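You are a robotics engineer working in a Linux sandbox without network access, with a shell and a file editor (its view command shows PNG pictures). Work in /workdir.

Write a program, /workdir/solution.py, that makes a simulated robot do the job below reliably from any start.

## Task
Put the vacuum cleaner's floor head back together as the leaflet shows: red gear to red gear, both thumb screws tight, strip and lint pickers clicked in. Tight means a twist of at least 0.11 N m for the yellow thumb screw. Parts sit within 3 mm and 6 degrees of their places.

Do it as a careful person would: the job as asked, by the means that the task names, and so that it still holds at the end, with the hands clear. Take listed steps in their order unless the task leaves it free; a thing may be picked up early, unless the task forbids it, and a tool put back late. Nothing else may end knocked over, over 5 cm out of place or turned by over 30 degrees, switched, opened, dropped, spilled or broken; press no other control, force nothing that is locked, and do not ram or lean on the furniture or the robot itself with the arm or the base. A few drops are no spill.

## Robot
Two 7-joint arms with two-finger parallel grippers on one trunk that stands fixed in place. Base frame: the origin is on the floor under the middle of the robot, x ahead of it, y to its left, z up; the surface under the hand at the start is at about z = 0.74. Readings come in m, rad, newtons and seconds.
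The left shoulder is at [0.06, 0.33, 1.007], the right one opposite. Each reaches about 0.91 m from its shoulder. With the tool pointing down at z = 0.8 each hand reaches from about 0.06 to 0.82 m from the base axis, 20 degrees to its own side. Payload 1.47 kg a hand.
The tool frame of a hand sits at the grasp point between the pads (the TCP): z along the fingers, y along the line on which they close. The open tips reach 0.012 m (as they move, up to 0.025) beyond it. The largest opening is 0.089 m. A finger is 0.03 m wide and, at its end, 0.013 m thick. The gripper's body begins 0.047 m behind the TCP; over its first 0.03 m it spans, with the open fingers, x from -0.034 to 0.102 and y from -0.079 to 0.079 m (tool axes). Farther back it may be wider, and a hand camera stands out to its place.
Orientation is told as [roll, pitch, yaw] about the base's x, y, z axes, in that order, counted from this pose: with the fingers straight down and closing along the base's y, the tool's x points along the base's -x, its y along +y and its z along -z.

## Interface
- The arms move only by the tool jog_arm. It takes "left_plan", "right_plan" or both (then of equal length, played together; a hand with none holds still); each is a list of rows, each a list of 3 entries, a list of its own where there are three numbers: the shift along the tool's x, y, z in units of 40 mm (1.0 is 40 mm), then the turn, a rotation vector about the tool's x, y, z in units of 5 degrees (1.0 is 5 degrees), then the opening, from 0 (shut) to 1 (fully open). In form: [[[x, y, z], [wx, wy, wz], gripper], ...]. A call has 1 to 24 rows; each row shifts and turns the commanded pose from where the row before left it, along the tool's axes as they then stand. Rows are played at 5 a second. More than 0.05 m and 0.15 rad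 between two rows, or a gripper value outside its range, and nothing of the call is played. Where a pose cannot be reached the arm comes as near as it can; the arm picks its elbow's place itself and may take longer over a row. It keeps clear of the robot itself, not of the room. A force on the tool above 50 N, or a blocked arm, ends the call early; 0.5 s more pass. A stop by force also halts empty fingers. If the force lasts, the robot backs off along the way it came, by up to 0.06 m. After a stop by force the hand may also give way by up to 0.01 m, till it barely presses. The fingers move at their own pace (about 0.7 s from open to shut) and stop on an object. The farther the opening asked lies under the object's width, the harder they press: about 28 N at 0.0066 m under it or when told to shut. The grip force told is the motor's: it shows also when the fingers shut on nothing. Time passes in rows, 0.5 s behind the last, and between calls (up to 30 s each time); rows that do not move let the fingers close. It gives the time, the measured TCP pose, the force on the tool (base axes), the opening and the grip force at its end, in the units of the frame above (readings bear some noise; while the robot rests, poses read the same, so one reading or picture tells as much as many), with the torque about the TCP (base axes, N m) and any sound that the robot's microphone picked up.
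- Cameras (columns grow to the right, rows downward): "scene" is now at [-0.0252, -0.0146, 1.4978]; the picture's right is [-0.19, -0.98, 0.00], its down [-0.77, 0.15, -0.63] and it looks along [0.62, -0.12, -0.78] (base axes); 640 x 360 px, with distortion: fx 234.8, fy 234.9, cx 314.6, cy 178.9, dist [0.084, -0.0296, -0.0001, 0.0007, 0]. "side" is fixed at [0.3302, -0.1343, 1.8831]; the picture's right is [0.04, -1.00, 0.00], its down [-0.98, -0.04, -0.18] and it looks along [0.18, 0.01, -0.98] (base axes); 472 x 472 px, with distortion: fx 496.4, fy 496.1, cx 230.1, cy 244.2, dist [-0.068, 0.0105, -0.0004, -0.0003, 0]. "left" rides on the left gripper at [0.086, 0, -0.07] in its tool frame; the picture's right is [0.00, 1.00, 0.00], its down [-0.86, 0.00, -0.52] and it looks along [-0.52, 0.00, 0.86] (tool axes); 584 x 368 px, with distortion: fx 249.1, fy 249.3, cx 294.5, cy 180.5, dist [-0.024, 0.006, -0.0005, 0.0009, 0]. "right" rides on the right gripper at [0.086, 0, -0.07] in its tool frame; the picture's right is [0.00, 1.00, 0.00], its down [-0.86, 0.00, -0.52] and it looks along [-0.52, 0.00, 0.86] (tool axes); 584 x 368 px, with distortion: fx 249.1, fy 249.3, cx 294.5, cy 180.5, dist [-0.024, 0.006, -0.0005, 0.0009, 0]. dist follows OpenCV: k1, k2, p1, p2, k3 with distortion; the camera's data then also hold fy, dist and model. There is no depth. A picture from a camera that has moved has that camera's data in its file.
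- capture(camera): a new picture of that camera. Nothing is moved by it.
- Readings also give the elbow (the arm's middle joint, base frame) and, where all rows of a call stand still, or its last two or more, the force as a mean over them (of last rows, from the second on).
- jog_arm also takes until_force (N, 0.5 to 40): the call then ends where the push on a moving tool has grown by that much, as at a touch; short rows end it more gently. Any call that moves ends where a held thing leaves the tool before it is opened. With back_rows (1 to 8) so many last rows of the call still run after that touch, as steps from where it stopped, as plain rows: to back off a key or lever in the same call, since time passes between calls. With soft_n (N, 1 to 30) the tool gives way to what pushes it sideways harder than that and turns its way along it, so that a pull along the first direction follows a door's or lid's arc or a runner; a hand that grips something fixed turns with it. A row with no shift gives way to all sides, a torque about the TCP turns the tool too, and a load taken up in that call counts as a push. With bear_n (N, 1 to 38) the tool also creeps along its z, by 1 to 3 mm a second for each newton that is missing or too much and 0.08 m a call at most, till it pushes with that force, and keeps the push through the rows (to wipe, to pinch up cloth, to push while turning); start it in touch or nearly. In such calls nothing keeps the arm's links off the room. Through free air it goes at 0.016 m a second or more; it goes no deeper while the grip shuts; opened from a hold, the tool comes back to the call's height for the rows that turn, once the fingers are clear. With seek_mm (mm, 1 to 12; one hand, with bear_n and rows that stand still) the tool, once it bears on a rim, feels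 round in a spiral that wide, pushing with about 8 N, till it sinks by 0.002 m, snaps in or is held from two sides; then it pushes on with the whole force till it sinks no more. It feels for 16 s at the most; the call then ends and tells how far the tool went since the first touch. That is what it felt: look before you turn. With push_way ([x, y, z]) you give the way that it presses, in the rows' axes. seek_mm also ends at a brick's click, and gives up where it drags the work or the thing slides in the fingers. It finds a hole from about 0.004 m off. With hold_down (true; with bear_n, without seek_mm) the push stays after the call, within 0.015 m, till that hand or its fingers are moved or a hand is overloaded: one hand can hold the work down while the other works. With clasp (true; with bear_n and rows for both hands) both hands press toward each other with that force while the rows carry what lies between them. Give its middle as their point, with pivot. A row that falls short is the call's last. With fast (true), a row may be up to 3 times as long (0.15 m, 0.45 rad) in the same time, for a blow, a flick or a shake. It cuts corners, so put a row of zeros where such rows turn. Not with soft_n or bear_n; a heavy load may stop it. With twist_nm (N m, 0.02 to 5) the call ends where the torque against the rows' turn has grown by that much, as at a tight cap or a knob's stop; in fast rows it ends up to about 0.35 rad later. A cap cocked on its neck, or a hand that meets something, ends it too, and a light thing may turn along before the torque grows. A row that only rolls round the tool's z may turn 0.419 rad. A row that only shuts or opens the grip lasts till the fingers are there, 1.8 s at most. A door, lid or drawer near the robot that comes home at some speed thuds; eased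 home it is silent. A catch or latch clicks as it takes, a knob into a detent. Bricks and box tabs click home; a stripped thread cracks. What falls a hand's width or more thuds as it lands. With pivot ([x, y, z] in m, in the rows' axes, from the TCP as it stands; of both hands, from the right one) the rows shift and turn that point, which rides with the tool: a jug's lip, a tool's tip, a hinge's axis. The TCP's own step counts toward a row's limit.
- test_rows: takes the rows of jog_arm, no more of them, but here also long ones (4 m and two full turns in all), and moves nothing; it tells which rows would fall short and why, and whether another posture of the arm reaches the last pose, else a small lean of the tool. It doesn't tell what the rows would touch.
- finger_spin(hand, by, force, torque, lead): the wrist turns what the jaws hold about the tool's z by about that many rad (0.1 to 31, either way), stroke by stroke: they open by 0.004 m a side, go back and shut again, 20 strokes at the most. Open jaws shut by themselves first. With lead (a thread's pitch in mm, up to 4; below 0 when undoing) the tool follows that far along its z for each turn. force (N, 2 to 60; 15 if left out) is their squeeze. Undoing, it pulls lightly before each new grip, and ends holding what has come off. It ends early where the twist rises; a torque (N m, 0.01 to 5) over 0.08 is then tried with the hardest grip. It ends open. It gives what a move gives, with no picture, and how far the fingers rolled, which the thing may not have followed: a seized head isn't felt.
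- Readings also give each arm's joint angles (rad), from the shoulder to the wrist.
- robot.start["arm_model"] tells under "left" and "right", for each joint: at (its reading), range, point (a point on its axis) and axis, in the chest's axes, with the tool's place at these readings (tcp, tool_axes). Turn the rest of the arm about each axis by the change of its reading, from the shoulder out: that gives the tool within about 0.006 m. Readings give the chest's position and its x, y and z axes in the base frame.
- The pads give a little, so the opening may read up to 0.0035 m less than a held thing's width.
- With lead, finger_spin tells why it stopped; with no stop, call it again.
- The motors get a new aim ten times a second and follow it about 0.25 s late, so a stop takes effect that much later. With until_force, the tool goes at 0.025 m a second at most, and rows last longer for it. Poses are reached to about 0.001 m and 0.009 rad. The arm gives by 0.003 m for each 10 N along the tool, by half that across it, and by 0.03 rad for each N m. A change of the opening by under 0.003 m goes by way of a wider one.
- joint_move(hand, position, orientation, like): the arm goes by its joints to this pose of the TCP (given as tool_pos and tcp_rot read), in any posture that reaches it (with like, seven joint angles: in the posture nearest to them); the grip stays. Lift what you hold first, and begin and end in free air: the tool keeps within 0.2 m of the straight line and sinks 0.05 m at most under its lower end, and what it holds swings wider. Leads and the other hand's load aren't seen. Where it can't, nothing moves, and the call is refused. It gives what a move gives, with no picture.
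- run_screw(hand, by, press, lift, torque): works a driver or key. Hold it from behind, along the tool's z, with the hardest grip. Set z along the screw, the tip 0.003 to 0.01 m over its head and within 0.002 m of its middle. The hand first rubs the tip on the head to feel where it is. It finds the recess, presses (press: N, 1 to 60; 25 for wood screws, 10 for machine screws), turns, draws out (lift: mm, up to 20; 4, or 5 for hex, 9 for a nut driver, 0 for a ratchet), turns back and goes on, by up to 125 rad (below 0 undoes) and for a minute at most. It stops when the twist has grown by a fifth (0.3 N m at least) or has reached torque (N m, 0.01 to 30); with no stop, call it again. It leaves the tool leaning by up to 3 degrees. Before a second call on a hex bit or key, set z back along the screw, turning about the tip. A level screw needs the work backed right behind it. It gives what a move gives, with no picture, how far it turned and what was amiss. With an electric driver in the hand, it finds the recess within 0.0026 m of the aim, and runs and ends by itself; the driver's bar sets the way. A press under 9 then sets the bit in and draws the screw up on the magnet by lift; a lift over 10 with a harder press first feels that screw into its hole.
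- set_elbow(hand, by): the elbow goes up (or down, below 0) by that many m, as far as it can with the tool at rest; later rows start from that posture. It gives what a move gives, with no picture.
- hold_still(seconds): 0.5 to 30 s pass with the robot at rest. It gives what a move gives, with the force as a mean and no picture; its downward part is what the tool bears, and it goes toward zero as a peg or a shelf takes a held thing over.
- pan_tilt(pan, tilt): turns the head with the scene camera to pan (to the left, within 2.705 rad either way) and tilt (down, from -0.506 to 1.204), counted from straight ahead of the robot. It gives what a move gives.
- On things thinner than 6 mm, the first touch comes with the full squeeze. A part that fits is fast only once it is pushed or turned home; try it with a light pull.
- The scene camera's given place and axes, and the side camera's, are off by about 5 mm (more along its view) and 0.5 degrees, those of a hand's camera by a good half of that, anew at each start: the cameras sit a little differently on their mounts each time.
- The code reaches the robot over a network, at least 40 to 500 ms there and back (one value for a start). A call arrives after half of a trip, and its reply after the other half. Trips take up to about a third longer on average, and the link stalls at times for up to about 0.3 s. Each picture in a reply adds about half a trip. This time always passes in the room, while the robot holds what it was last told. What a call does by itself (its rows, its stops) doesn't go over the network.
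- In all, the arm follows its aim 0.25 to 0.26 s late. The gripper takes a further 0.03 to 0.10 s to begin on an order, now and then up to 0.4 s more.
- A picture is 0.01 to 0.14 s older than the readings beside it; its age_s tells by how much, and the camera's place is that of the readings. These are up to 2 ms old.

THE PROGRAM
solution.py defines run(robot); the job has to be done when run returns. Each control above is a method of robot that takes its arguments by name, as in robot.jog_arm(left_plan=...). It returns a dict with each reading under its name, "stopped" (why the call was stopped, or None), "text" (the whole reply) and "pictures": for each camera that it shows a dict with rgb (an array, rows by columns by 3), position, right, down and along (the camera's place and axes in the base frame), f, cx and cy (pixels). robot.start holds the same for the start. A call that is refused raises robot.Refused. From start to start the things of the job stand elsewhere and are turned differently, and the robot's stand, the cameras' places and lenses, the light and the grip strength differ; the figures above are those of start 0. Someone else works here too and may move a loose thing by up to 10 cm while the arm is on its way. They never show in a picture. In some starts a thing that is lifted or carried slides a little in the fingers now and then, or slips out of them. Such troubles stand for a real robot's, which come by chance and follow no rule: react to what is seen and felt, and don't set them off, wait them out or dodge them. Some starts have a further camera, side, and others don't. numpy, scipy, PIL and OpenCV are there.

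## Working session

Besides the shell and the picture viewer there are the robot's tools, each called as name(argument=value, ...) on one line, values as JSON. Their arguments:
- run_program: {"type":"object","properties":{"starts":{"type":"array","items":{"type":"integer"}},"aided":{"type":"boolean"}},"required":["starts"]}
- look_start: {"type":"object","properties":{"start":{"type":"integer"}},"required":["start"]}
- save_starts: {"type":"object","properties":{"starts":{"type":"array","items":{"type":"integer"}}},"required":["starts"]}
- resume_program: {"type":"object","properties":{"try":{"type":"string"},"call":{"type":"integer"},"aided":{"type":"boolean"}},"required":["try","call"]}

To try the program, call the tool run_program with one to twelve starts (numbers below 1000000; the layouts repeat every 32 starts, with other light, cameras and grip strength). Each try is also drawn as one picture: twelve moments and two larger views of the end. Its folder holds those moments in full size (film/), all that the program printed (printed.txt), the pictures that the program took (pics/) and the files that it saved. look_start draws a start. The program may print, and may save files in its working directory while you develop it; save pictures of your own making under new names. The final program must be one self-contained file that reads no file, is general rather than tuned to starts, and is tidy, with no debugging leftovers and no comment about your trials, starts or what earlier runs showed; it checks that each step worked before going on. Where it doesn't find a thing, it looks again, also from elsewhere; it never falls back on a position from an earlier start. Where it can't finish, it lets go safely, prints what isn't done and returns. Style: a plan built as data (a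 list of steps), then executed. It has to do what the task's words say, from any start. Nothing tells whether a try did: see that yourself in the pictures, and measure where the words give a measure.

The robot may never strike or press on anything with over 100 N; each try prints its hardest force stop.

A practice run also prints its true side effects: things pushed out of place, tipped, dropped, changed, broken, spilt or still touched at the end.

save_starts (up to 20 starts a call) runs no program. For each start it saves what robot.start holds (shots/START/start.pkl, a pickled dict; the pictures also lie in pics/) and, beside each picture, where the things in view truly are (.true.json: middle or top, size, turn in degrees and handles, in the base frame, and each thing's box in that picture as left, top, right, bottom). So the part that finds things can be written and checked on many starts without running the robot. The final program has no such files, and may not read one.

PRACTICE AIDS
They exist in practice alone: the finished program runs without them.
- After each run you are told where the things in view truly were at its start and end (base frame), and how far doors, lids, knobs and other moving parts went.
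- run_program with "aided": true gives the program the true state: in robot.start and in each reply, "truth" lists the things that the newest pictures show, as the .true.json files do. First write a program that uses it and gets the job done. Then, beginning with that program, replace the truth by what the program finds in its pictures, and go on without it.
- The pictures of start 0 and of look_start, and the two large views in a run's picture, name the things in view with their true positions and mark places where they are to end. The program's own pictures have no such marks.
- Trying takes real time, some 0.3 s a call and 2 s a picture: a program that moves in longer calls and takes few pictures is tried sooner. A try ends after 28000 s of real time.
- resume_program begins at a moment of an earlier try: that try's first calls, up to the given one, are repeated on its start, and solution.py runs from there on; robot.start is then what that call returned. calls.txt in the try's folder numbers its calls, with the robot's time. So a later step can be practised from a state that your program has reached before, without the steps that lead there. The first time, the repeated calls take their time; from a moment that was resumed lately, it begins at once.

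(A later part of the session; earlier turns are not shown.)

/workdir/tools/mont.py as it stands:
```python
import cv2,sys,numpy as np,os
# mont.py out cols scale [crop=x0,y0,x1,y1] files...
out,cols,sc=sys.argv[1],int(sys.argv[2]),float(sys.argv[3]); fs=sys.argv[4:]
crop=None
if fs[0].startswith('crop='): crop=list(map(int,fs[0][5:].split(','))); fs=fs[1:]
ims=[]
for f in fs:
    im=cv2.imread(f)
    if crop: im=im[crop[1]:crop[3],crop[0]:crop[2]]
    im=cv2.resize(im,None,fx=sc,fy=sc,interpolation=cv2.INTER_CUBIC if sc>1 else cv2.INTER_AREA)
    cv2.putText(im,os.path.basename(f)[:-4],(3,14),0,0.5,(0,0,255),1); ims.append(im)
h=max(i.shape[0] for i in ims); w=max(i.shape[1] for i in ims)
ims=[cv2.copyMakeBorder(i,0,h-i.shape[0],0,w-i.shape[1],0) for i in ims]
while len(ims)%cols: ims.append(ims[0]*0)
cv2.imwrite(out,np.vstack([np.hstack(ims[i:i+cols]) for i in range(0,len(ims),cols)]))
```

```bash
cd /workdir; cat tools/v.py; wc -l src/*
```

```text
# v.py cols scale crop|- draw(0/1) run:idx,idx ...
exec(open('/workdir/tools/base.py').read())
cols,sc,crop,dr=int(sys.argv[1]),float(sys.argv[2]),sys.argv[3],int(sys.argv[4]); ims=[]
for a in sys.argv[5:]:
    n,ix=a.split(':'); n=n.replace('_','_start'); R=Run(n)
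    for i in ix.split(','):
        v=R[int(i)]; ims.append(draw(v,v.items if dr else [],sc,None if crop=='-' else list(map(int,crop.split(',')))))
mont(ims,cols)
   229 src/a_geom.py
   171 src/b_view.py
   120 src/c_parts.py
   242 src/d_arm.py
   114 src/e_fit.py
   174 src/f_find.py
   146 src/f_finf.py
   155 src/g_plan.py
   435 src/h_bench.py
   545 src/i_work.py
    68 src/z_run.py
  2399 total
```

```bash
cd /workdir; cat src/e_fit.py src/b_view.py; cat tools/base.py
```

```text
# ------------------------------------------------------------------ fitting shapes to pictures

Fit = namedtuple('Fit', 'pose score')
FINE = (2.5, 1.8, 1.4, 1.2)
ON_TABLE = (8, 8, 0, 0, 0, 5)
LOCK_REACH = 24


def nudge(x):
    """The pose of six numbers: millimetres and degrees."""
    return shift(*x[:3]) @ turn(*x[3:6])


def solve_edges(sightings, spread, reaches, start=0.0):
    """Finds the numbers x that lay the edges of sightings(x) on the steps in the pictures.

    sightings(x) lists (view, shape, pose, other things); spread is how far each number may be
    from zero. Returns x and the share of the edges that the pictures bear out.
    """
    spread = np.array(spread, float)
    free, x, score = np.flatnonzero(spread), np.zeros(len(spread)) + start, 0.0
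    for reach in reaches:
        found = []
        for view, shape, where, others in sightings(x):
            points, pixels, normals = view.edges(shape, where, others)
            offset, strength = view.nearest_steps(pixels, normals, reach)
            found.append((points, pixels + offset[:, None] * normals, normals, strength))
        strength = np.concatenate([f[3] for f in found])
        if len(strength) < 12:
            return x, 0.0

        def misfit(numbers):
            return np.concatenate([((view.project(apply(where, points)) - steps) * normals).sum(axis=1)
                                   for (view, _, where, _), (points, steps, normals, _)
                                   in zip(sightings(numbers), found)])

        base = misfit(x)
        slopes = np.array([(misfit(x + 0.01 * np.eye(len(x))[k]) - base) / 0.01 for k in free]).T
        trust, hold = np.clip((strength - 0.015) / 0.08, 0, 1), 1.0 / spread[free] ** 2
        change = np.zeros(len(free))
        for _ in range(8):
            weight = trust / (1 + ((base + slopes @ change) / max(0.3, reach / 5)) ** 2)
            change = np.linalg.solve(slopes.T @ (slopes * weight[:, None]) + np.diag(hold),
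                                     -slopes.T @ (weight * base) - hold * x[free])
        x[free] += change
        score = float(np.mean(np.clip((strength - 0.02) / 0.1, 0, 1) * np.exp(-((base + slopes @ change) / 0.9) ** 2)))
    sightings(x)
    return x, score


def lock_on(views, shape, placed, spread, others):
    """Searches a grid within the spread for the x at which placed(x) suits the pictures best."""
    free = np.argsort(spread)[-3:]
    free = free[np.array(spread)[free] > 0]
    slopes, support = [], []
    for view in views:
        points, pixels, normals = view.edges(shape, placed(np.zeros(6)), others)
        points, pixels, normals = (a[::len(points) * len(views) // 450 + 1] for a in (points, pixels, normals))
        slopes.append(np.array([((view.project(apply(placed(0.01 * np.eye(6)[k]), points)) - pixels)
                                 * normals).sum(axis=1) / 0.01 for k in free]).T)
        strength = np.clip((view.steps(pixels, normals, LOCK_REACH)[1] - 0.02) / 0.1, 0, 1)
        support.append(grey_dilation(strength, structure=[[-0.6, -0.25, -0.05, 0, -0.05, -0.25, -0.6]]))
    slopes, support = np.vstack(slopes), np.pad(np.vstack(support), ((0, 0), (1, 1)))
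    x, reach = np.zeros(6), np.array(spread, float)[free]
    if len(slopes) >= 12:
        counts = np.clip(reach * np.percentile(np.abs(slopes), 90, axis=0) / 1.2, 1, 11).astype(int)
        grid = np.array(list(itertools.product(*(np.linspace(-1, 1, 2 * n + 1) for n in counts))))
        offsets = (grid * reach @ slopes.T).astype(np.float32)
        columns = np.clip(2 * offsets + support.shape[1] / 2, 0, support.shape[1] - 1).astype(np.int16)
        merit = support[np.arange(len(slopes)), columns].mean(axis=1) - 0.01 * (grid ** 2).sum(axis=1)
        x[free] = grid[merit.argmax()] * reach
    return x


def fit(views, shape, guess, spread=ON_TABLE, others=(), frame=None):
    """Refines a thing's pose; the spread counts in the frame (level, at the thing, if not given)."""
    frame = pose(guess[:3, 3]) if frame is None else frame
    inner = inverse(frame) @ guess

    def placed(x):
        return frame @ nudge(x) @ inner

    start = lock_on(views, shape, placed, spread, others)
    x, score = solve_edges(lambda n: [(view, shape, placed(n), others) for view in views], spread, FINE, start)
    return Fit(placed(x), score)


def fit_mount(views, shape, guess, spread):
    """Learns how the views' camera sits on its mount from one thing; spread is that of its pose."""
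    lens = views[0].lens
    lens.mount = np.eye(4)
    spread = np.array(tuple(spread) + (3, 3, 3, 0.5, 0.5, 0.5))
    seen = []
    for view in views:
        rough = fit([view], shape, guess, (10, 10, 0, 0, 0, 3)).pose
        single = fit([view], shape, rough, (4, 4, 5, 1, 1, 1))
        points = view.edges(shape, single.pose)[0][::10]
        if single.score > 0.5:
            seen.append((view, points, view.project(apply(single.pose, points))))

    def sightings(x):
        lens.mount = nudge(x[6:])
        return [(view, shape, guess @ nudge(x[:6]), ()) for view in views]

    def misfit(shares):
        where = sightings(shares * spread)[0][2]
        return np.concatenate([(view.project(apply(where, points)) - pixels).ravel()
                               for view, points, pixels in seen] + [shares])

    start = least_squares(misfit, np.zeros(12), loss='soft_l1').x * spread
    x, score = solve_edges(sightings, spread, FINE, start)
    return Fit(guess @ nudge(x[:6]), score)


# ------------------------------------------------------------------ the hand

FULL_OPENING = 89.0
TOOL_DOWN = turn(y=180)
CAMERA = shift(86.35, 0, -70.05) @ turn(y=-31.22) @ turn(z=90)


def tip_reach(opening):
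    """How far (mm) the finger tips stand beyond the TCP at this opening (mm)."""
    return float(np.sqrt(55.0 ** 2 - (opening / 2 - 9.0) ** 2) - 30.0)


@functools.lru_cache(maxsize=None)
def hand_shape(opening):
    """Fingers, their links, the gripper's body, its camera and the wrist, in the tool frame."""
    tip, inner = tip_reach(opening), opening / 2
    solids = [box((-36, 36), (-50, 50), (-260, -47)), box((36, 104), (-26, 26), (-130, -47))]
    for side in (-1, 1):
        solids += [box((-15, 15), (side * inner, side * (inner + 13)), (tip - 40, tip)),
                   box((-18, 18), (side * inner, side * (inner + 35)), (-70, tip - 36))]
    return Shape(solids, 4.0)


@functools.lru_cache(maxsize=None)
def hand_in_view(opening):
    """The part of the hand that its own camera sees."""
    solids = hand_shape(opening).solids
    return Shape([solid._replace(edges=False) for solid in solids[:1] + solids[2:]])


# ------------------------------------------------------------------ pictures

TONES = np.array([[0.25, 0.5, 0.25], [1, 0, -1], [-0.5, 1, -0.5]], np.float32)   # bright, warm, green
COLOURS = {   # bounds of the three tones, as logarithms of their ratios to the table's wood
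    'wood': ((-9, 9), (-0.12, 0.2), (-0.04, 0.04)),
    'blue': ((-9, 9), (-9, -0.44), (-0.15, 0.1)),
    'grey': ((-0.65, 9), (-0.42, -0.18), (-0.09, -0.016)),
    'mint': ((-0.65, 9), (-0.42, -0.15), (-0.016, 0.06)),
    'white': ((-0.5, 9), (-0.26, -0.09), (-0.06, 0.0)),
    'dark': ((-9, -0.5), (-0.5, -0.05), (-0.12, 0.08)),
    'ink': ((-9, -0.6), (-9, 9), (-9, 9)),
    'blank': ((-0.55, 9), (-9, 9), (-9, 9)),
    'red': ((-9, 9), (0.1, 9), (-9, -0.15)),
    'yellow': ((-9, 9), (0.3, 9), (0.08, 9))}
COLOUR_BLUR = np.array([0.2, 0.06, 0.015], np.float32)


class Lens:
    """What is learnt about one camera: how it sits on its mount and how it renders the wood."""

    def __init__(self):
        self.mount = np.eye(4)
        self.wood = np.zeros(3, np.float32)

    def learn_wood(self, views, table):
        grid = np.mgrid[0.4:0.8:0.01, -0.6:0.4:0.01, table:table + 1].reshape(3, -1).T
        tones = np.vstack([view.read(view.tones, view.project(grid[view.clear(grid)])) for view in views])
        self.wood = np.percentile(tones, 70, axis=0)
        for _ in range(5):
            self.wood = np.median(tones[np.abs(tones - self.wood)[:, 1] < 0.12], axis=0)


class View:
    """A picture from a hand's camera, with the camera's model."""

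    def __init__(self, picture, lens, tool, opening):
        self.rgb = np.asarray(picture['rgb'])
        self.focal = np.array([picture['f'], picture.get('fy', picture['f'])], float)
        self.centre = np.array([picture['cx'], picture['cy']], float)
        self.dist = np.array(picture.get('dist', np.zeros(5)), float)
        self.lens, self.tool, self.hand = lens, tool, hand_in_view(min(round(opening), FULL_OPENING))
        light = cv2.GaussianBlur(self.rgb.astype(np.float32), (0, 0), 0.6) + 12.0
        self.levels, self.tones = light @ TONES.T, np.log(light) @ TONES.T
        self.tones[..., 0] -= np.percentile(self.tones[::4, ::4, 0], 75)
        self.shares, self.past_hand = {}, None

    @property
    def camera(self):
        return self.tool @ CAMERA @ self.lens.mount

    def share(self, colour):
        """An image that is 1 where the picture has this colour and 0 where it has not."""
        if colour not in self.shares:
            low, high = np.array(COLOURS[colour], np.float32).T + self.lens.wood
            within = np.minimum(self.tones - low, high - self.tones) / COLOUR_BLUR
            self.shares[colour] = np.clip(within.min(axis=2) + 0.5, 0, 1).astype(np.float32)
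        return self.shares[colour]

    def pixels(self, points):
        """Pixels of points given in the camera's frame."""
        depth = np.maximum(points[..., 2], 1e-3)
        x, y = np.clip(points[..., 0] / depth, -2, 2), np.clip(points[..., 1] / depth, -2, 2)
        k1, k2, p1, p2, k3 = self.dist
        r = x * x + y * y
        bounded = np.minimum(r, 2.5)
        radial = 1 + bounded * (k1 + bounded * (k2 + bounded * k3))
        return np.stack([x * radial + 2 * p1 * x * y + p2 * (r + 2 * x * x),
                         y * radial + 2 * p2 * x * y + p1 * (r + 2 * y * y)], -1) * self.focal + self.centre

    def project(self, points):
        return self.pixels(apply(inverse(self.camera), points))

    def on_plane(self, pixels, height):
        """Where the rays through these pixels meet the level plane at this height."""
        matrix = np.array([[self.focal[0], 0, self.centre[0]], [0, self.focal[1], self.centre[1]], [0, 0, 1]])
        flat = cv2.undistortPoints(np.asarray(pixels, float).reshape(-1, 1, 2), matrix, self.dist)[:, 0]
        camera = self.camera
        rays = np.c_[flat, np.ones(len(flat))] @ camera[:3, :3].T
        return camera[:3, 3] + rays * ((height - camera[2, 3]) / np.minimum(rays[:, 2:], -1e-3))

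    def within(self, pixels, border=3):
        rows, columns = self.rgb.shape[:2]
        return ((pixels >= border) & (pixels < (columns - 1 - border, rows - 1 - border))).all(axis=-1)

    def clear(self, points, others=()):
        """Which points are in the picture and hidden by neither the hand nor the other things."""
        eye = self.camera[:3, 3]
        free = self.within(self.project(points))
        for shape, where in [(self.hand, self.tool), *others]:
            back = inverse(where)
            free[free] = ~shape.hides(apply(back, points[free]), apply(back, eye), 0.8 * MM)
        return free

    def open_to(self, height, others=()):
        """An image, a quarter as wide, that is 1 where nothing hides the plane at this height."""
        if others or self.past_hand is None:
            rows, columns = self.rgb.shape[:2]
            coarse = np.mgrid[0:rows:4, 0:columns:4][::-1].transpose(1, 2, 0)
            clear = self.clear(self.on_plane(coarse, height), others).reshape(coarse.shape[:2])
            clear = cv2.erode(clear.astype(np.float32), np.ones((3, 3)))
            if others:
                return clear
            self.past_hand = clear
        return self.past_hand

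    def read(self, image, pixels):
        """The image's values at these pixels, between pixels too."""
        flat = pixels.reshape(-1, 2).astype(np.float32)
        padded = np.resize(flat, (len(flat) // 512 + 1, 512, 2)) if len(flat) else np.zeros((1, 1, 2), np.float32)
        values = cv2.remap(image, padded, None, cv2.INTER_CUBIC, borderMode=cv2.BORDER_REPLICATE)
        return values.reshape((-1,) + image.shape[2:])[:len(flat)].reshape(pixels.shape[:-1] + image.shape[2:])

    def edges(self, shape, where, others=()):
        """Visible edge points of a shape (in its own frame), their pixels and their normals."""
        points, tangents = shape.edges(apply(inverse(where), self.camera[:3, 3]))
        free = self.clear(apply(where, points), others)
        points, tangents = points[free], tangents[free]
        pixels = self.project(apply(where, points))
        along = self.project(apply(where, points + 1e-4 * tangents)) - pixels
        along /= np.maximum(np.linalg.norm(along, axis=1, keepdims=True), 1e-9)
        return points, pixels, np.c_[-along[:, 1], along[:, 0]]

    def steps(self, pixels, normals, reach):
        """Offsets along the normals and the strength of each step in tone or hue that lies there."""
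        offsets = np.arange(-np.ceil(reach) - 1.5, np.ceil(reach) + 1.6, 0.5)
        line = pixels[:, None] + offsets[:, None] * normals[:, None]
        along = np.c_[normals[:, 1], -normals[:, 0]][:, None]
        profile = sum(self.read(self.levels, line + k * along) for k in (-1, 0, 1)) / 3
        slope = np.linalg.norm((profile[:, 2:] - profile[:, :-2]) * (1.0, 1.5, 1.5), axis=2)
        before, middle, after = slope[:, :-2], slope[:, 1:-1], slope[:, 2:]
        bend = np.minimum(before - 2 * middle + after, -1e-9)
        return (offsets[2:-2] + np.clip(0.25 * (before - after) / bend, -0.25, 0.25),
                middle * (middle >= before) * (middle > after) / profile[:, 2:-2, 0])

    def nearest_steps(self, pixels, normals, reach):
        """Offset and strength of the best step along each normal."""
        offsets, strength = self.steps(pixels, normals, reach)
        best = np.arange(len(pixels)), (np.sqrt(strength) * np.exp(-(offsets / reach) ** 2)).argmax(axis=1)
        return offsets[best], strength[best]
import glob,pickle,sys,os
sys.path.insert(0,'/workdir/tools')
for _f in sorted(glob.glob('/workdir/src/[a-y]_*.py')): exec(compile(open(_f).read(),_f,'exec'))
def load(f):
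    d=pickle.load(open(f,'rb')); l=Lens(); l.mount=d['mount']; l.wood=d.get('wood',np.array([-.05,.33,.05])); v=View(d,l,d['told']@inverse(CAMERA),d['opening']); v.d=d; v.name=os.path.basename(f)[:-4]; return v
def show(T): return f"{np.round(T[:3,3]*1e3,2)} {np.round(np.degrees(turn_of(T)),2)}"
def draw(v,items,sc=3,crop=None):
    im=cv2.resize(v.rgb[...,::-1],None,fx=sc,fy=sc,interpolation=cv2.INTER_CUBIC)
    cols=[(0,255,0),(255,0,255),(0,255,255),(255,255,0),(0,0,255)]
    for k,(s,T) in enumerate(items):
        _,px,_=v.edges(s,T,[it for j,it in enumerate(items) if j!=k])
        for p in px: cv2.circle(im,tuple(np.round(((p+.5)*sc-.5)*4).astype(int)),4,cols[k%5],-1,cv2.LINE_AA,2)
    if crop: im=im[int(crop[1]*sc):int(crop[3]*sc),int(crop[0]*sc):int(crop[2]*sc)]
    im=im.copy(); cv2.putText(im,v.name,(4,14),0,0.5,(0,255,255),1)
    return im
def mont(ims,cols,out='/workdir/view/a.png'):
    h=max(i.shape[0] for i in ims); w=max(i.shape[1] for i in ims)
    ims=[np.pad(i,((0,h-i.shape[0]),(0,w-i.shape[1]),(0,0))) for i in ims]
    while len(ims)%cols: ims.append(ims[0]*0)
    cv2.imwrite(out,np.vstack([np.hstack(ims[i:i+cols]) for i in range(0,len(ims),cols)]))
import lay as _lay
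NAMES={'brush roller':'roller','grey wheel':'wheel','leaflet':'leaflet','red lint picker':'picker','roller stand':'stand','rubber strip':'strip','sole plate':'plate','vacuum head housing':'housing','wheel holder':'holder','white bearing block':'block','yellow thumb screw':'screw'}
def truth_poses(ths):
    out={}
    for t in ths:
        n=NAMES.get(t['name']); c=t['centre']
        if n is None: continue
        z={'roller':c[2],'wheel':c[2]}.get(n,t['foot_top_z'][0])
        T=pose((c[0],c[1],z))@turn(z=t['yaw'])
        if n=='housing': T=T@shift(y=-28.5)
        if n=='leaflet': T=T@shift(y=-96.5)
        if not any(gap(T,o)[0]<3 for o in out.get(n,[])): out.setdefault(n,[]).append(T)
    return out
def survey_views(s,run='013'):
    V=[load(f) for f in sorted(glob.glob(f'/workdir/runs/{run}_start{s}/[RL]?.pkl'))]
    for h in 'RL':
        W=[v for v in V if v.name[0]==h]; l=Lens()
        for v in W: v.lens=l
        l.learn_wood(W,.74)
    return V,truth_poses(_lay.things(s%32)+[t for v in V for t in (v.d['truth'] or [])])
def start_views(s):
    d=pickle.load(open(f'/workdir/shots/{s}/start.pkl','rb')); V=[]
    for h in('right','left'):
        v=View(d['pictures'][h],Lens(),89); v.lens.learn_wood([v],.74); v.name=h[0].upper()+'s'; v.d={'side':h}; V.append(v)
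    return V,truth_poses(_lay.things(s))
KINDS={k.name:k for k in (HOUSING,STAND,HOLDER,LEAFLET,BLOCK,ROLLER,WHEEL,PLATE,SCREW,STRIP,PICKER)}
def note(*a): pass
def _f(v): return '['+' '.join('%.1f'%x for x in v)+']'
def delta(A,B,world=0):
    if world: return _f((A[:3,3]-B[:3,3])*1e3)+_f(np.degrees(turn_of(A@inverse(B))))
    return show(shift(z=-20)@A@inverse(B)@shift(z=20))
class Run:
    def __init__(s,name):
        s.dir=glob.glob(f'/workdir/runs/{name}')[0]; s.L=pickle.load(open(s.dir+'/looks.pkl','rb'))
        s.files=[f for f in sorted(glob.glob(s.dir+'/pics/*.png'),key=lambda f:int(os.path.basename(f).split('_')[0])) if not os.path.basename(f).startswith('000')]
        s.lens={}
        for d in s.L:
            l=s.lens.setdefault(d['side'],Lens()); l.mount,l.wood=d['mount'],d['wood']
    def __getitem__(s,i):
        d=dict(s.L[i]); d['rgb']=cv2.imread(s.files[i])[...,::-1].copy()
        v=View(d,s.lens[d['side']],d['tcp'] if 'tcp' in d else d['told']@inverse(CAMERA),d['opening']); v.d=d; v.name=f"{s.dir[-11:].replace('start','').split('/')[-1]}#{i%len(s.L)}{d['side'][0]}"
        v.things=[Thing(KINDS[n],p) for n,p,st in d['things']]
        v.items=[t.body for t in v.things]+([(KINDS[d['load'][0]].shape,v.tool@d['load'][1])] if d['load'] else [])
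        return v
```

```bash
cd /workdir; cat src/f_find.py; sed -n 330,440p src/h_bench.py; cat src/z_run.py
```

```text
# ------------------------------------------------------------------ finding things

WORK_AREA = (np.array([0.55, -0.1, 0.0]), np.array([0.45, 0.75]))   # middle and half sizes
BEYOND_DOUBT, SURE = 0.55, 0.42   # scores that prove a thing in any pose, and an upright one
LIKELY, NESTED = 0.32, 0.2        # scores that bear out a thing expected there, and one in its nest


def is_small(kind):
    return (kind.shape.high - kind.shape.low).max() < 60 * MM


def resting(kind, rest):
    """The pose of a thing that rests at the origin with this turn."""
    return pose(-UP * kind.shape.lowest(rest).round(3)) @ rest


def paint(kind, where):
    """The kind's colours, each with points that show it; white takes on the wood's hue unless it faces up."""
    for colour, points in kind.paint:
        points = apply(where, points)
        yield colour, points[points[:, 2] > points[:, 2].max() - 3 * MM] if colour == 'white' else points


def paint_share(views, kind, where, others=()):
    """How far the views show the kind's colours where they should be, from 0 to 1."""
    shares = []
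    for colour, points in paint(kind, where):
        seen = np.concatenate([view.read(view.share(colour), view.project(points[view.clear(points, others)]))
                               for view in views])
        if len(seen):
            shares.append(np.clip(seen.mean() / 0.6, 0, 1))
    return float(np.mean(shares)) if shares else 0.5


def best_views(views, kind, where, others=(), count=3):
    """Those of the views that show a thing largest."""
    points = apply(where, kind.shape.points[::len(kind.shape.points) // 60 + 1])
    worth = np.array([view.clear(points, others).mean() / np.linalg.norm(view.camera[:3, 3] - where[:3, 3])
                      for view in views])
    return [views[i] for i in np.argsort(-worth)[:count] if worth[i] > max(0.3 * worth.max(), 0.3)]


def recognise(views, kind, guess, spread=ON_TABLE, others=(), frame=None, tint=1.0):
    """Fits a kind's shape near the guess; the score counts its edges and, with the weight tint, its colours."""
    views = best_views(views, kind, guess, others)
    if not views:
        return Fit(guess, 0.0)
    where, score = fit(views, kind.shape, guess, spread, others, frame)
    return Fit(where, score * (1 - tint + tint * paint_share(views, kind, where, others)))


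def shares_at(views, colour, points, others=()):
    """The colour's share at points near one level, and how well each of the points was seen."""
    total, weight = np.zeros(points.shape[:-1]), np.zeros(points.shape[:-1])
    for view in views:
        pixels = view.project(points)
        seen = view.within(pixels) & (view.read(view.open_to(points[..., 2].min(), others), pixels / 4) > 0.5)
        worth = seen / ((points - view.camera[:3, 3]) ** 2).sum(axis=-1)
        total += worth * view.read(view.share(colour), pixels)
        weight += worth
    return total / np.maximum(weight, 1e-9), weight > 0


def level_grid(area, height, cell):
    (x, y, _), (across_x, across_y) = area
    grid = np.mgrid[x - across_x:x + across_x:cell, y - across_y:y + across_y:cell, height:height + 1]
    return np.moveaxis(grid[..., 0], 0, -1)


def patches(views, kind, rest, level, area, others, count):
    """Places where a patch of the kind's colour and outline shows; each with its likely poses, the best first."""
    shape, rest, small = kind.shape, resting(kind, rest), is_small(kind)
    cell, yaw_step = (2.5 * MM, 20) if small else (5 * MM, 5)
    colour, points = next(paint(kind, rest))
    above = points[:, 2].mean()
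    grid = level_grid(area, level + above, cell)
    share, seen = shares_at(views, colour, grid, others)
    share = np.where(seen, share - 0.4, 0).astype(np.float32)

    half = int(np.linalg.norm(shape.points, axis=1).max() / cell) + 7
    size, back = 2 * half + 1, inverse(rest)
    cells = np.mgrid[-half:half + 1, -half:half + 1, -1:0].reshape(3, -1).T * cell
    outline = shape.hides(apply(back, cells), apply(back, 100 * UP), 0.5 * MM).reshape(size, size).astype(np.float32)
    surround = cv2.dilate(outline, np.ones((11, 11))) - cv2.dilate(outline, np.ones((5, 5) if small else (3, 3)))
    pattern = outline / outline.sum() - surround / surround.sum()
    repeats = sum(abs((rest @ alike @ back)[2, 2] - 1) < 1e-6 for alike in kind.alike)
    yaws = np.arange(0, 360 / repeats, yaw_step)
    turned = (cv2.warpAffine(pattern, cv2.getRotationMatrix2D((half, half), yaw, 1), (size, size)) for yaw in yaws)
    merits = np.array([cv2.filter2D(share, -1, one, borderType=cv2.BORDER_CONSTANT) for one in turned])

    best = merits.max(axis=0)
    least = max(0.2, 0.4 * best.max())
    for _ in range(count):
        i, j = np.unravel_index(best.argmax(), best.shape)
        if best[i, j] < least:
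            return
        near = np.s_[max(i - 4, 0):i + 5, max(j - 4, 0):j + 5]
        by_yaw = merits[(slice(None),) + near].reshape(len(yaws), -1)
        tops = by_yaw.max(axis=1)
        peaks = (tops > 0.7 * best[i, j]) & (small | (tops == grey_dilation(tops, 7, mode='wrap')))
        places = grid[near].reshape(-1, 3)[by_yaw.argmax(axis=1)] - UP * above
        yield [pose(places[k]) @ turn(z=yaws[k]) @ rest for k in np.argsort(-tops) if peaks[k]]
        ridges = cv2.connectedComponents((best > 0.6 * best[i, j]).astype(np.uint8))[1]
        best[(ridges == ridges[i, j]) & small] = 0
        best[np.linalg.norm(grid - grid[i, j], axis=-1) < (20 * MM if small else 90 * MM)] = 0


def overlaps(shape, where, others, margin):
    """Whether the shape reaches into one of the others, each grown by the margin (m)."""
    points = apply(where, shape.points)
    for other, place in others:
        local = apply(inverse(place), points)
        near = ((local >= other.low - margin) & (local <= other.high + margin)).all(axis=1)
        if near.any() and other.holds(local[near], margin).any():
            return True
    return False


def touches(shape, where, others, margin):
    """Whether a shape comes within the margin (mm) of one of the others."""
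    return overlaps(shape, where, others, margin * MM) or any(
        overlaps(other, place, [(shape, where)], margin * MM) for other, place in others)


def stands_out(views, kind, where, table, others):
    """How far a thing shows amid the table's wood, and whole if it is small, from 0 to 1."""
    angles = np.radians(np.arange(0, 360, 15))
    ways = np.c_[np.cos(angles), np.sin(angles), 0 * angles]
    points = apply(where, kind.shape.points)
    around = points[(points @ ways.T).argmax(axis=0)] + 12 * MM * ways
    around[:, 2] = table
    hiding = [(kind.shape, where), *others]
    shares = [view.read(view.share('wood'), view.project(around[view.clear(around, hiding)])) for view in views]
    wood = np.concatenate([np.ones(3)] + shares).mean()
    whole = max(view.clear(points, others).mean() for view in views) if is_small(kind) else 1.0
    return float(min(wood / 0.7, 1) * min(whole / 0.7, 1))


def search(views, kind, table, area, others, count=1):
    """Fits of up to so many things of a kind that lie on the table or on a base, the best first."""
    found, bases = [], [body for body in others if body[0] in (STAND.shape, HOLDER.shape)]
    for rest, level in itertools.product(kind.rests, (table, table + 4.7 * MM) if is_small(kind) else [table]):
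        for guesses in patches(views, kind, rest, level, area, others, 3 * count + 4):
            if level > table and not overlaps(kind.shape, raised(guesses[0], -3), bases, 1 * MM):
                continue
            spread = (11, 11, 0, 0, 0, 10) if is_small(kind) else (12, 12, 0, 0, 0, 3)
            rough = max((recognise(views, kind, guess, spread, others) for guess in guesses), key=lambda f: f.score)
            where, score = recognise(views, kind, rough.pose, (3, 3, 0, 0, 0, 4), others)
            found.append(Fit(where, score * stands_out(views, kind, where, table, others)))
    kept = []
    for candidate in sorted(found, key=lambda f: -f.score):
        if len(kept) < count and not overlaps(kind.shape, candidate.pose, others, -1.5 * MM) and not any(
                gap(candidate.pose, other.pose)[0] < 20 for other in kept):
            kept.append(candidate)
    return kept


def search_leaflet(views, table, others):
    """The Fit of the leaflet, which stands behind the work and faces the robot; its print tells."""
    grid = np.mgrid[0.5:1.05:0.006, -0.6:0.4:0.008, table:table + 1].reshape(3, -1).T
    guesses = []
    for yaw in range(-126, -53, 3):
        turned, merit = turn(z=yaw) @ LEAFLET.rests[0], np.ones(len(grid))
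        for colour, points in LEAFLET.paint:
            likely = merit >= 0.2 * merit.max()
            share, seen = shares_at(views, colour, grid[likely, None] + apply(turned, points))
            merit[~likely] = 0
            merit[likely] *= np.maximum((share - 0.7 * seen).mean(axis=1), 0)
        guesses.append((merit.max(), pose(grid[merit.argmax()]) @ turned))
    guesses.sort(key=lambda guess: -guess[0])
    return max((recognise(views, LEAFLET, guess, (8, 8, 0, 0, 0, 3), others) for _, guess in guesses[:8]),
               key=lambda found: found.score)
                break
        return candidates

    def _seek_lying(self, kind, sides, reach):
        """Sweeps the bench for parts in any pose: on bare wood, and within reach (m) of where one was last."""
        near, followed, candidates = self._whereabouts(kind), [], []
        for count, (view, area) in enumerate(self._sweep(kind, sides)):
            ranked = sorted(enumerate(leads(view, kind, self.table, area, self.things)),
                            key=lambda pair: pair[0] + np.linalg.norm(pair[1][0][:3, 3] - near) / 0.07)
            for lead, bare in [(lead, bare) for _, (lead, bare) in ranked
                               if lead[0, 3] > self.housing.pose[0, 3] - 0.14
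                               and (bare or np.linalg.norm(lead[:3, 3] - near) < reach)][:3]:
                if self.missing(kind) and all(gap(lead, other)[0] > 20 for other in followed):
                    followed.append(lead)
                    found = self._inspect(kind, lead)
                    self._admit(found, SURE if bare else BEYOND_DOUBT)
                    candidates += found
            if count == 0:
                self._look_again(kind, candidates, SURE - 0.02)
        for _ in range(3):
            candidates = self._look_again(kind, candidates, LIKELY + 0.04)

    def hunt(self, kind, untouched=False):
        """Looks till all things of a kind are known. Untouched parts are first looked for as standing upright."""
        if kind.name not in PARTS:
            for sides in [[(0, 45)]] * 2 if kind is LEAFLET else FAR_VIEWS:
                self._seek_upright(kind, sides)
        else:
            if untouched:
                self._seek_upright(kind, FAR_VIEWS[0])
            for sides, reach in zip(FAR_VIEWS * 2, (0.14, 0.14, np.inf, np.inf)):
                self._seek_lying(kind, sides, reach)
        if self.missing(kind):
            raise Stuck(f'no {kind.name} is to be found')

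    def _refine(self, thing, view, least, hiding):
        """Whether the view shows a thing about where it is thought to be; if so, its pose is corrected."""
        reach = 16 if thing.kind is WHEEL and not thing.base else 9   # a loose wheel rarely keeps still
        swing, others = 10 if is_small(thing.kind) else 3, self.bodies(thing) + hiding
        near, wide = (recognise([view], thing.kind, thing.pose, spread, others, tint=1.0 if thing.base else 0.5)
                      for spread in ((1.5, 1.5, 0, 0, 0, swing / 2), (reach, reach, 0, 0, 0, swing)))
        where, score = wide if wide.score > near.score + 0.08 else near
        note('confirm', thing.kind.name, delta(where, thing.pose, 1), '%.2f' % score, '(wide %.2f)' % wide.score)  #dev
        if score > (least if agree(where, thing.pose, 4, 8) else SURE):
            thing.pose = where
            return True
        return False

    def confirm(self, thing, view, hiding=()):
        """Refines a loose thing's pose, or forgets the thing if the view doesn't show it there."""
        base_stands = thing.base is not None and self._refine(thing.base, view, LIKELY, list(hiding))
        if self._refine(thing, view, NESTED if base_stands else LIKELY, list(hiding)):
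            return True
        self.missed.append(Thing(thing.kind, thing.pose))
        self.forget(thing if base_stands or thing.base is None else thing.base)
        return False

    @property
    def outermost(self):
        """The housing, or the plate once that covers it."""
        return next((plate for plate in self.all(PLATE) if plate.base), self.housing)

    def _shift_housing(self, where):
        self.housing.pose = where @ inverse(self.outermost.pose) @ self.housing.pose

    def sight_housing(self, view, spread, hiding=()):
        """Whether the view bears the housing out within the spread (mm); if so, its pose is corrected."""
        top = self.outermost
        where, score = fit([view], top.kind.shape, top.pose, (spread, spread, 0, 0, 0, spread / 3),
                           self.bodies(top) + list(hiding))
        note('housing', delta(where, top.pose, 1), '%.2f' % score)  #dev
        if score <= (LIKELY if agree(where, top.pose, 2.5, 1) else SURE):
            return False
        self._shift_housing(where)
        return True

    def find_housing(self):
        """Whether an empty hand's camera finds the housing again, where it was or nearby."""
        top = self.outermost
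        for view in self.glances(top.pose[:3, 3], 0.3, CLOSE_VIEWS[:3]):
            if self.sight_housing(view, 9):
                return True
            for where, score in search([view], top.kind, top.pose[2, 3], (top.pose[:3, 3], (0.17, 0.17)), []):
                note('housing sought', delta(where, top.pose, 1), '%.2f' % score)  #dev
                if score > SURE:
                    self._shift_housing(where)
                    return True
        return False

    def check_housing(self, arm):
        """Looks where the housing is after an empty hand has touched it."""
        if not self.sight_housing(arm.look(), 6):
            self.find_housing()

    def on_table(self, shape, where):
        """Whether a shape keeps behind the housing's front and between the outermost things of the survey."""
        x, y, _ = apply(where, shape.points[::10]).T
        return x.min() > self.housing.pose[0, 3] - 0.07 and self.span[0] < y.min() and y.max() < self.span[1]

    def free_spots(self, near):
        """Level poses on bare wood, no nearer to the table's edge than the housing; the nearest to a point first."""
        middle = self.housing.pose[:3, 3] + (0.1, 0, 0)
        grid = level_grid((middle, (0.11, 0.48)), self.table, 0.03).reshape(-1, 3)
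        share, seen = shares_at(self.overview, 'wood', grid[:, None] + patch((-40, 0, 40), (-40, 0, 40), [0]))
        grid = grid[(share * seen).mean(axis=1) > 0.5]
        return [pose(point) for point in grid[np.argsort(np.linalg.norm(grid - near, axis=1))]]


# ------------------------------------------------------------------ the plan

def pair(x, y, z):
    return [shift(side * x, y, z) for side in SIDES]


PATIENCE = 6000.0   # s for one step
ON_PLATE = 27.0 + DECK
BLOCKS_IN = Seating(BLOCK, pair(*SOCKET, FLOOR), 11.2, 7, [(0, 0, 29.7)], False)
ROLLER_IN = Seating(ROLLER, [shift(0, SOCKET[1], 28.5)], 10.4, 4, [(-75, 0, 14.7), (75, 0, 14.7)], False)
WHEELS_IN = Seating(WHEEL, pair(*FORKS, 30.2), 14.8, 3, [(0, 0, 19.9)], False)
PLATE_ON = Seating(PLATE, [shift(z=27)], 15.0, 3, [(-88, CHANNEL, 17.7), (88, CHANNEL, 17.7)], False)
SCREWS_IN = Seating(SCREW, pair(*BOSS, ON_PLATE - 9), 9.0, 4, [], False)
STRIP_IN = Seating(STRIP, [shift(0, CHANNEL, ON_PLATE)], 7.7, 0, [(-60, 0, 17.6), (60, 0, 17.6)], True)
PICKERS_IN = Seating(PICKER, pair(*POCKET, ON_PLATE), 3.0, 0, [(0, 0, 14)], True)
PLAN = [   # what, how, and with which figures, in the leaflet's order
    ('find the parts', survey, []),
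    ('bearing blocks into their sockets', build_in, [BLOCKS_IN]),
    ('roller into the blocks, red gear to red gear', build_in, [ROLLER_IN]),
    ('wheels into their forks', build_in, [WHEELS_IN]),
    ('sole plate onto the housing', build_in, [PLATE_ON]),
    ('thumb screws in and tight', tighten, [SCREWS_IN, 0.17]),
    ('strip clicked into its channel', build_in, [STRIP_IN]),
    ('lint pickers clicked into their pockets', build_in, [PICKERS_IN])]


def free_hands(bench):
    for arm in bench.arms:
        any(attempt(way, bench, arm) for way in (put_away, put_away, let_down))


def recover(bench):
    """After trouble the hands are freed, and the housing is found again."""
    free_hands(bench)
    if any(arm.load for arm in bench.arms):
        raise Stuck('a hand cannot be freed')
    bench.vouched = bool(bench.all(HOUSING)) and bench.find_housing()


def carry_out(bench, action, figures):
    """Whether a step got done, at the first attempt or a later one."""
    bench.deadline = bench.time + PATIENCE
    try:
        for _ in range(16):
            if attempt(action, bench, *figures):
                return True
            attempt(recover, bench)
    except Stuck as reason:
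        print(f'  {reason}')
    return False


def run(robot):
    bench = Bench(robot)
    dev_start(bench)  #dev
    for number, (title, action, figures) in enumerate(PLAN):
        print(f'Step {number + 1}: {title}')
        if not carry_out(bench, action, figures):
            free_hands(bench)
            print('Not done:', '; '.join(step[0] for step in PLAN[number:]))
            break
    else:
        print('The floor head is together.')
    for arm in bench.arms:
        attempt(bench.park, arm)
    dev_end(bench)  #dev
```

```bash
cd /workdir; cat runs/029_start109/pics/036_right.json; python3 tools/mont.py view/a.png 3 0.75 runs/029_start109/pics/0{17,24,36,42,48,54,60,67,73,79,86,93}_right.png
```

```text
{"position": [0.4208, -0.1205, 1.113], "right": [0.003, 1.0, 0.0012], "down": [0.979, -0.0033, 0.2037], "along": [0.2037, 0.0007, -0.979], "f": 249.1, "cx": 294.5, "cy": 180.5, "fy": 249.3, "dist": [-0.024, 0.006, -0.0005, 0.0009, 0], "model": "radial", "age_s": 0.11}
```

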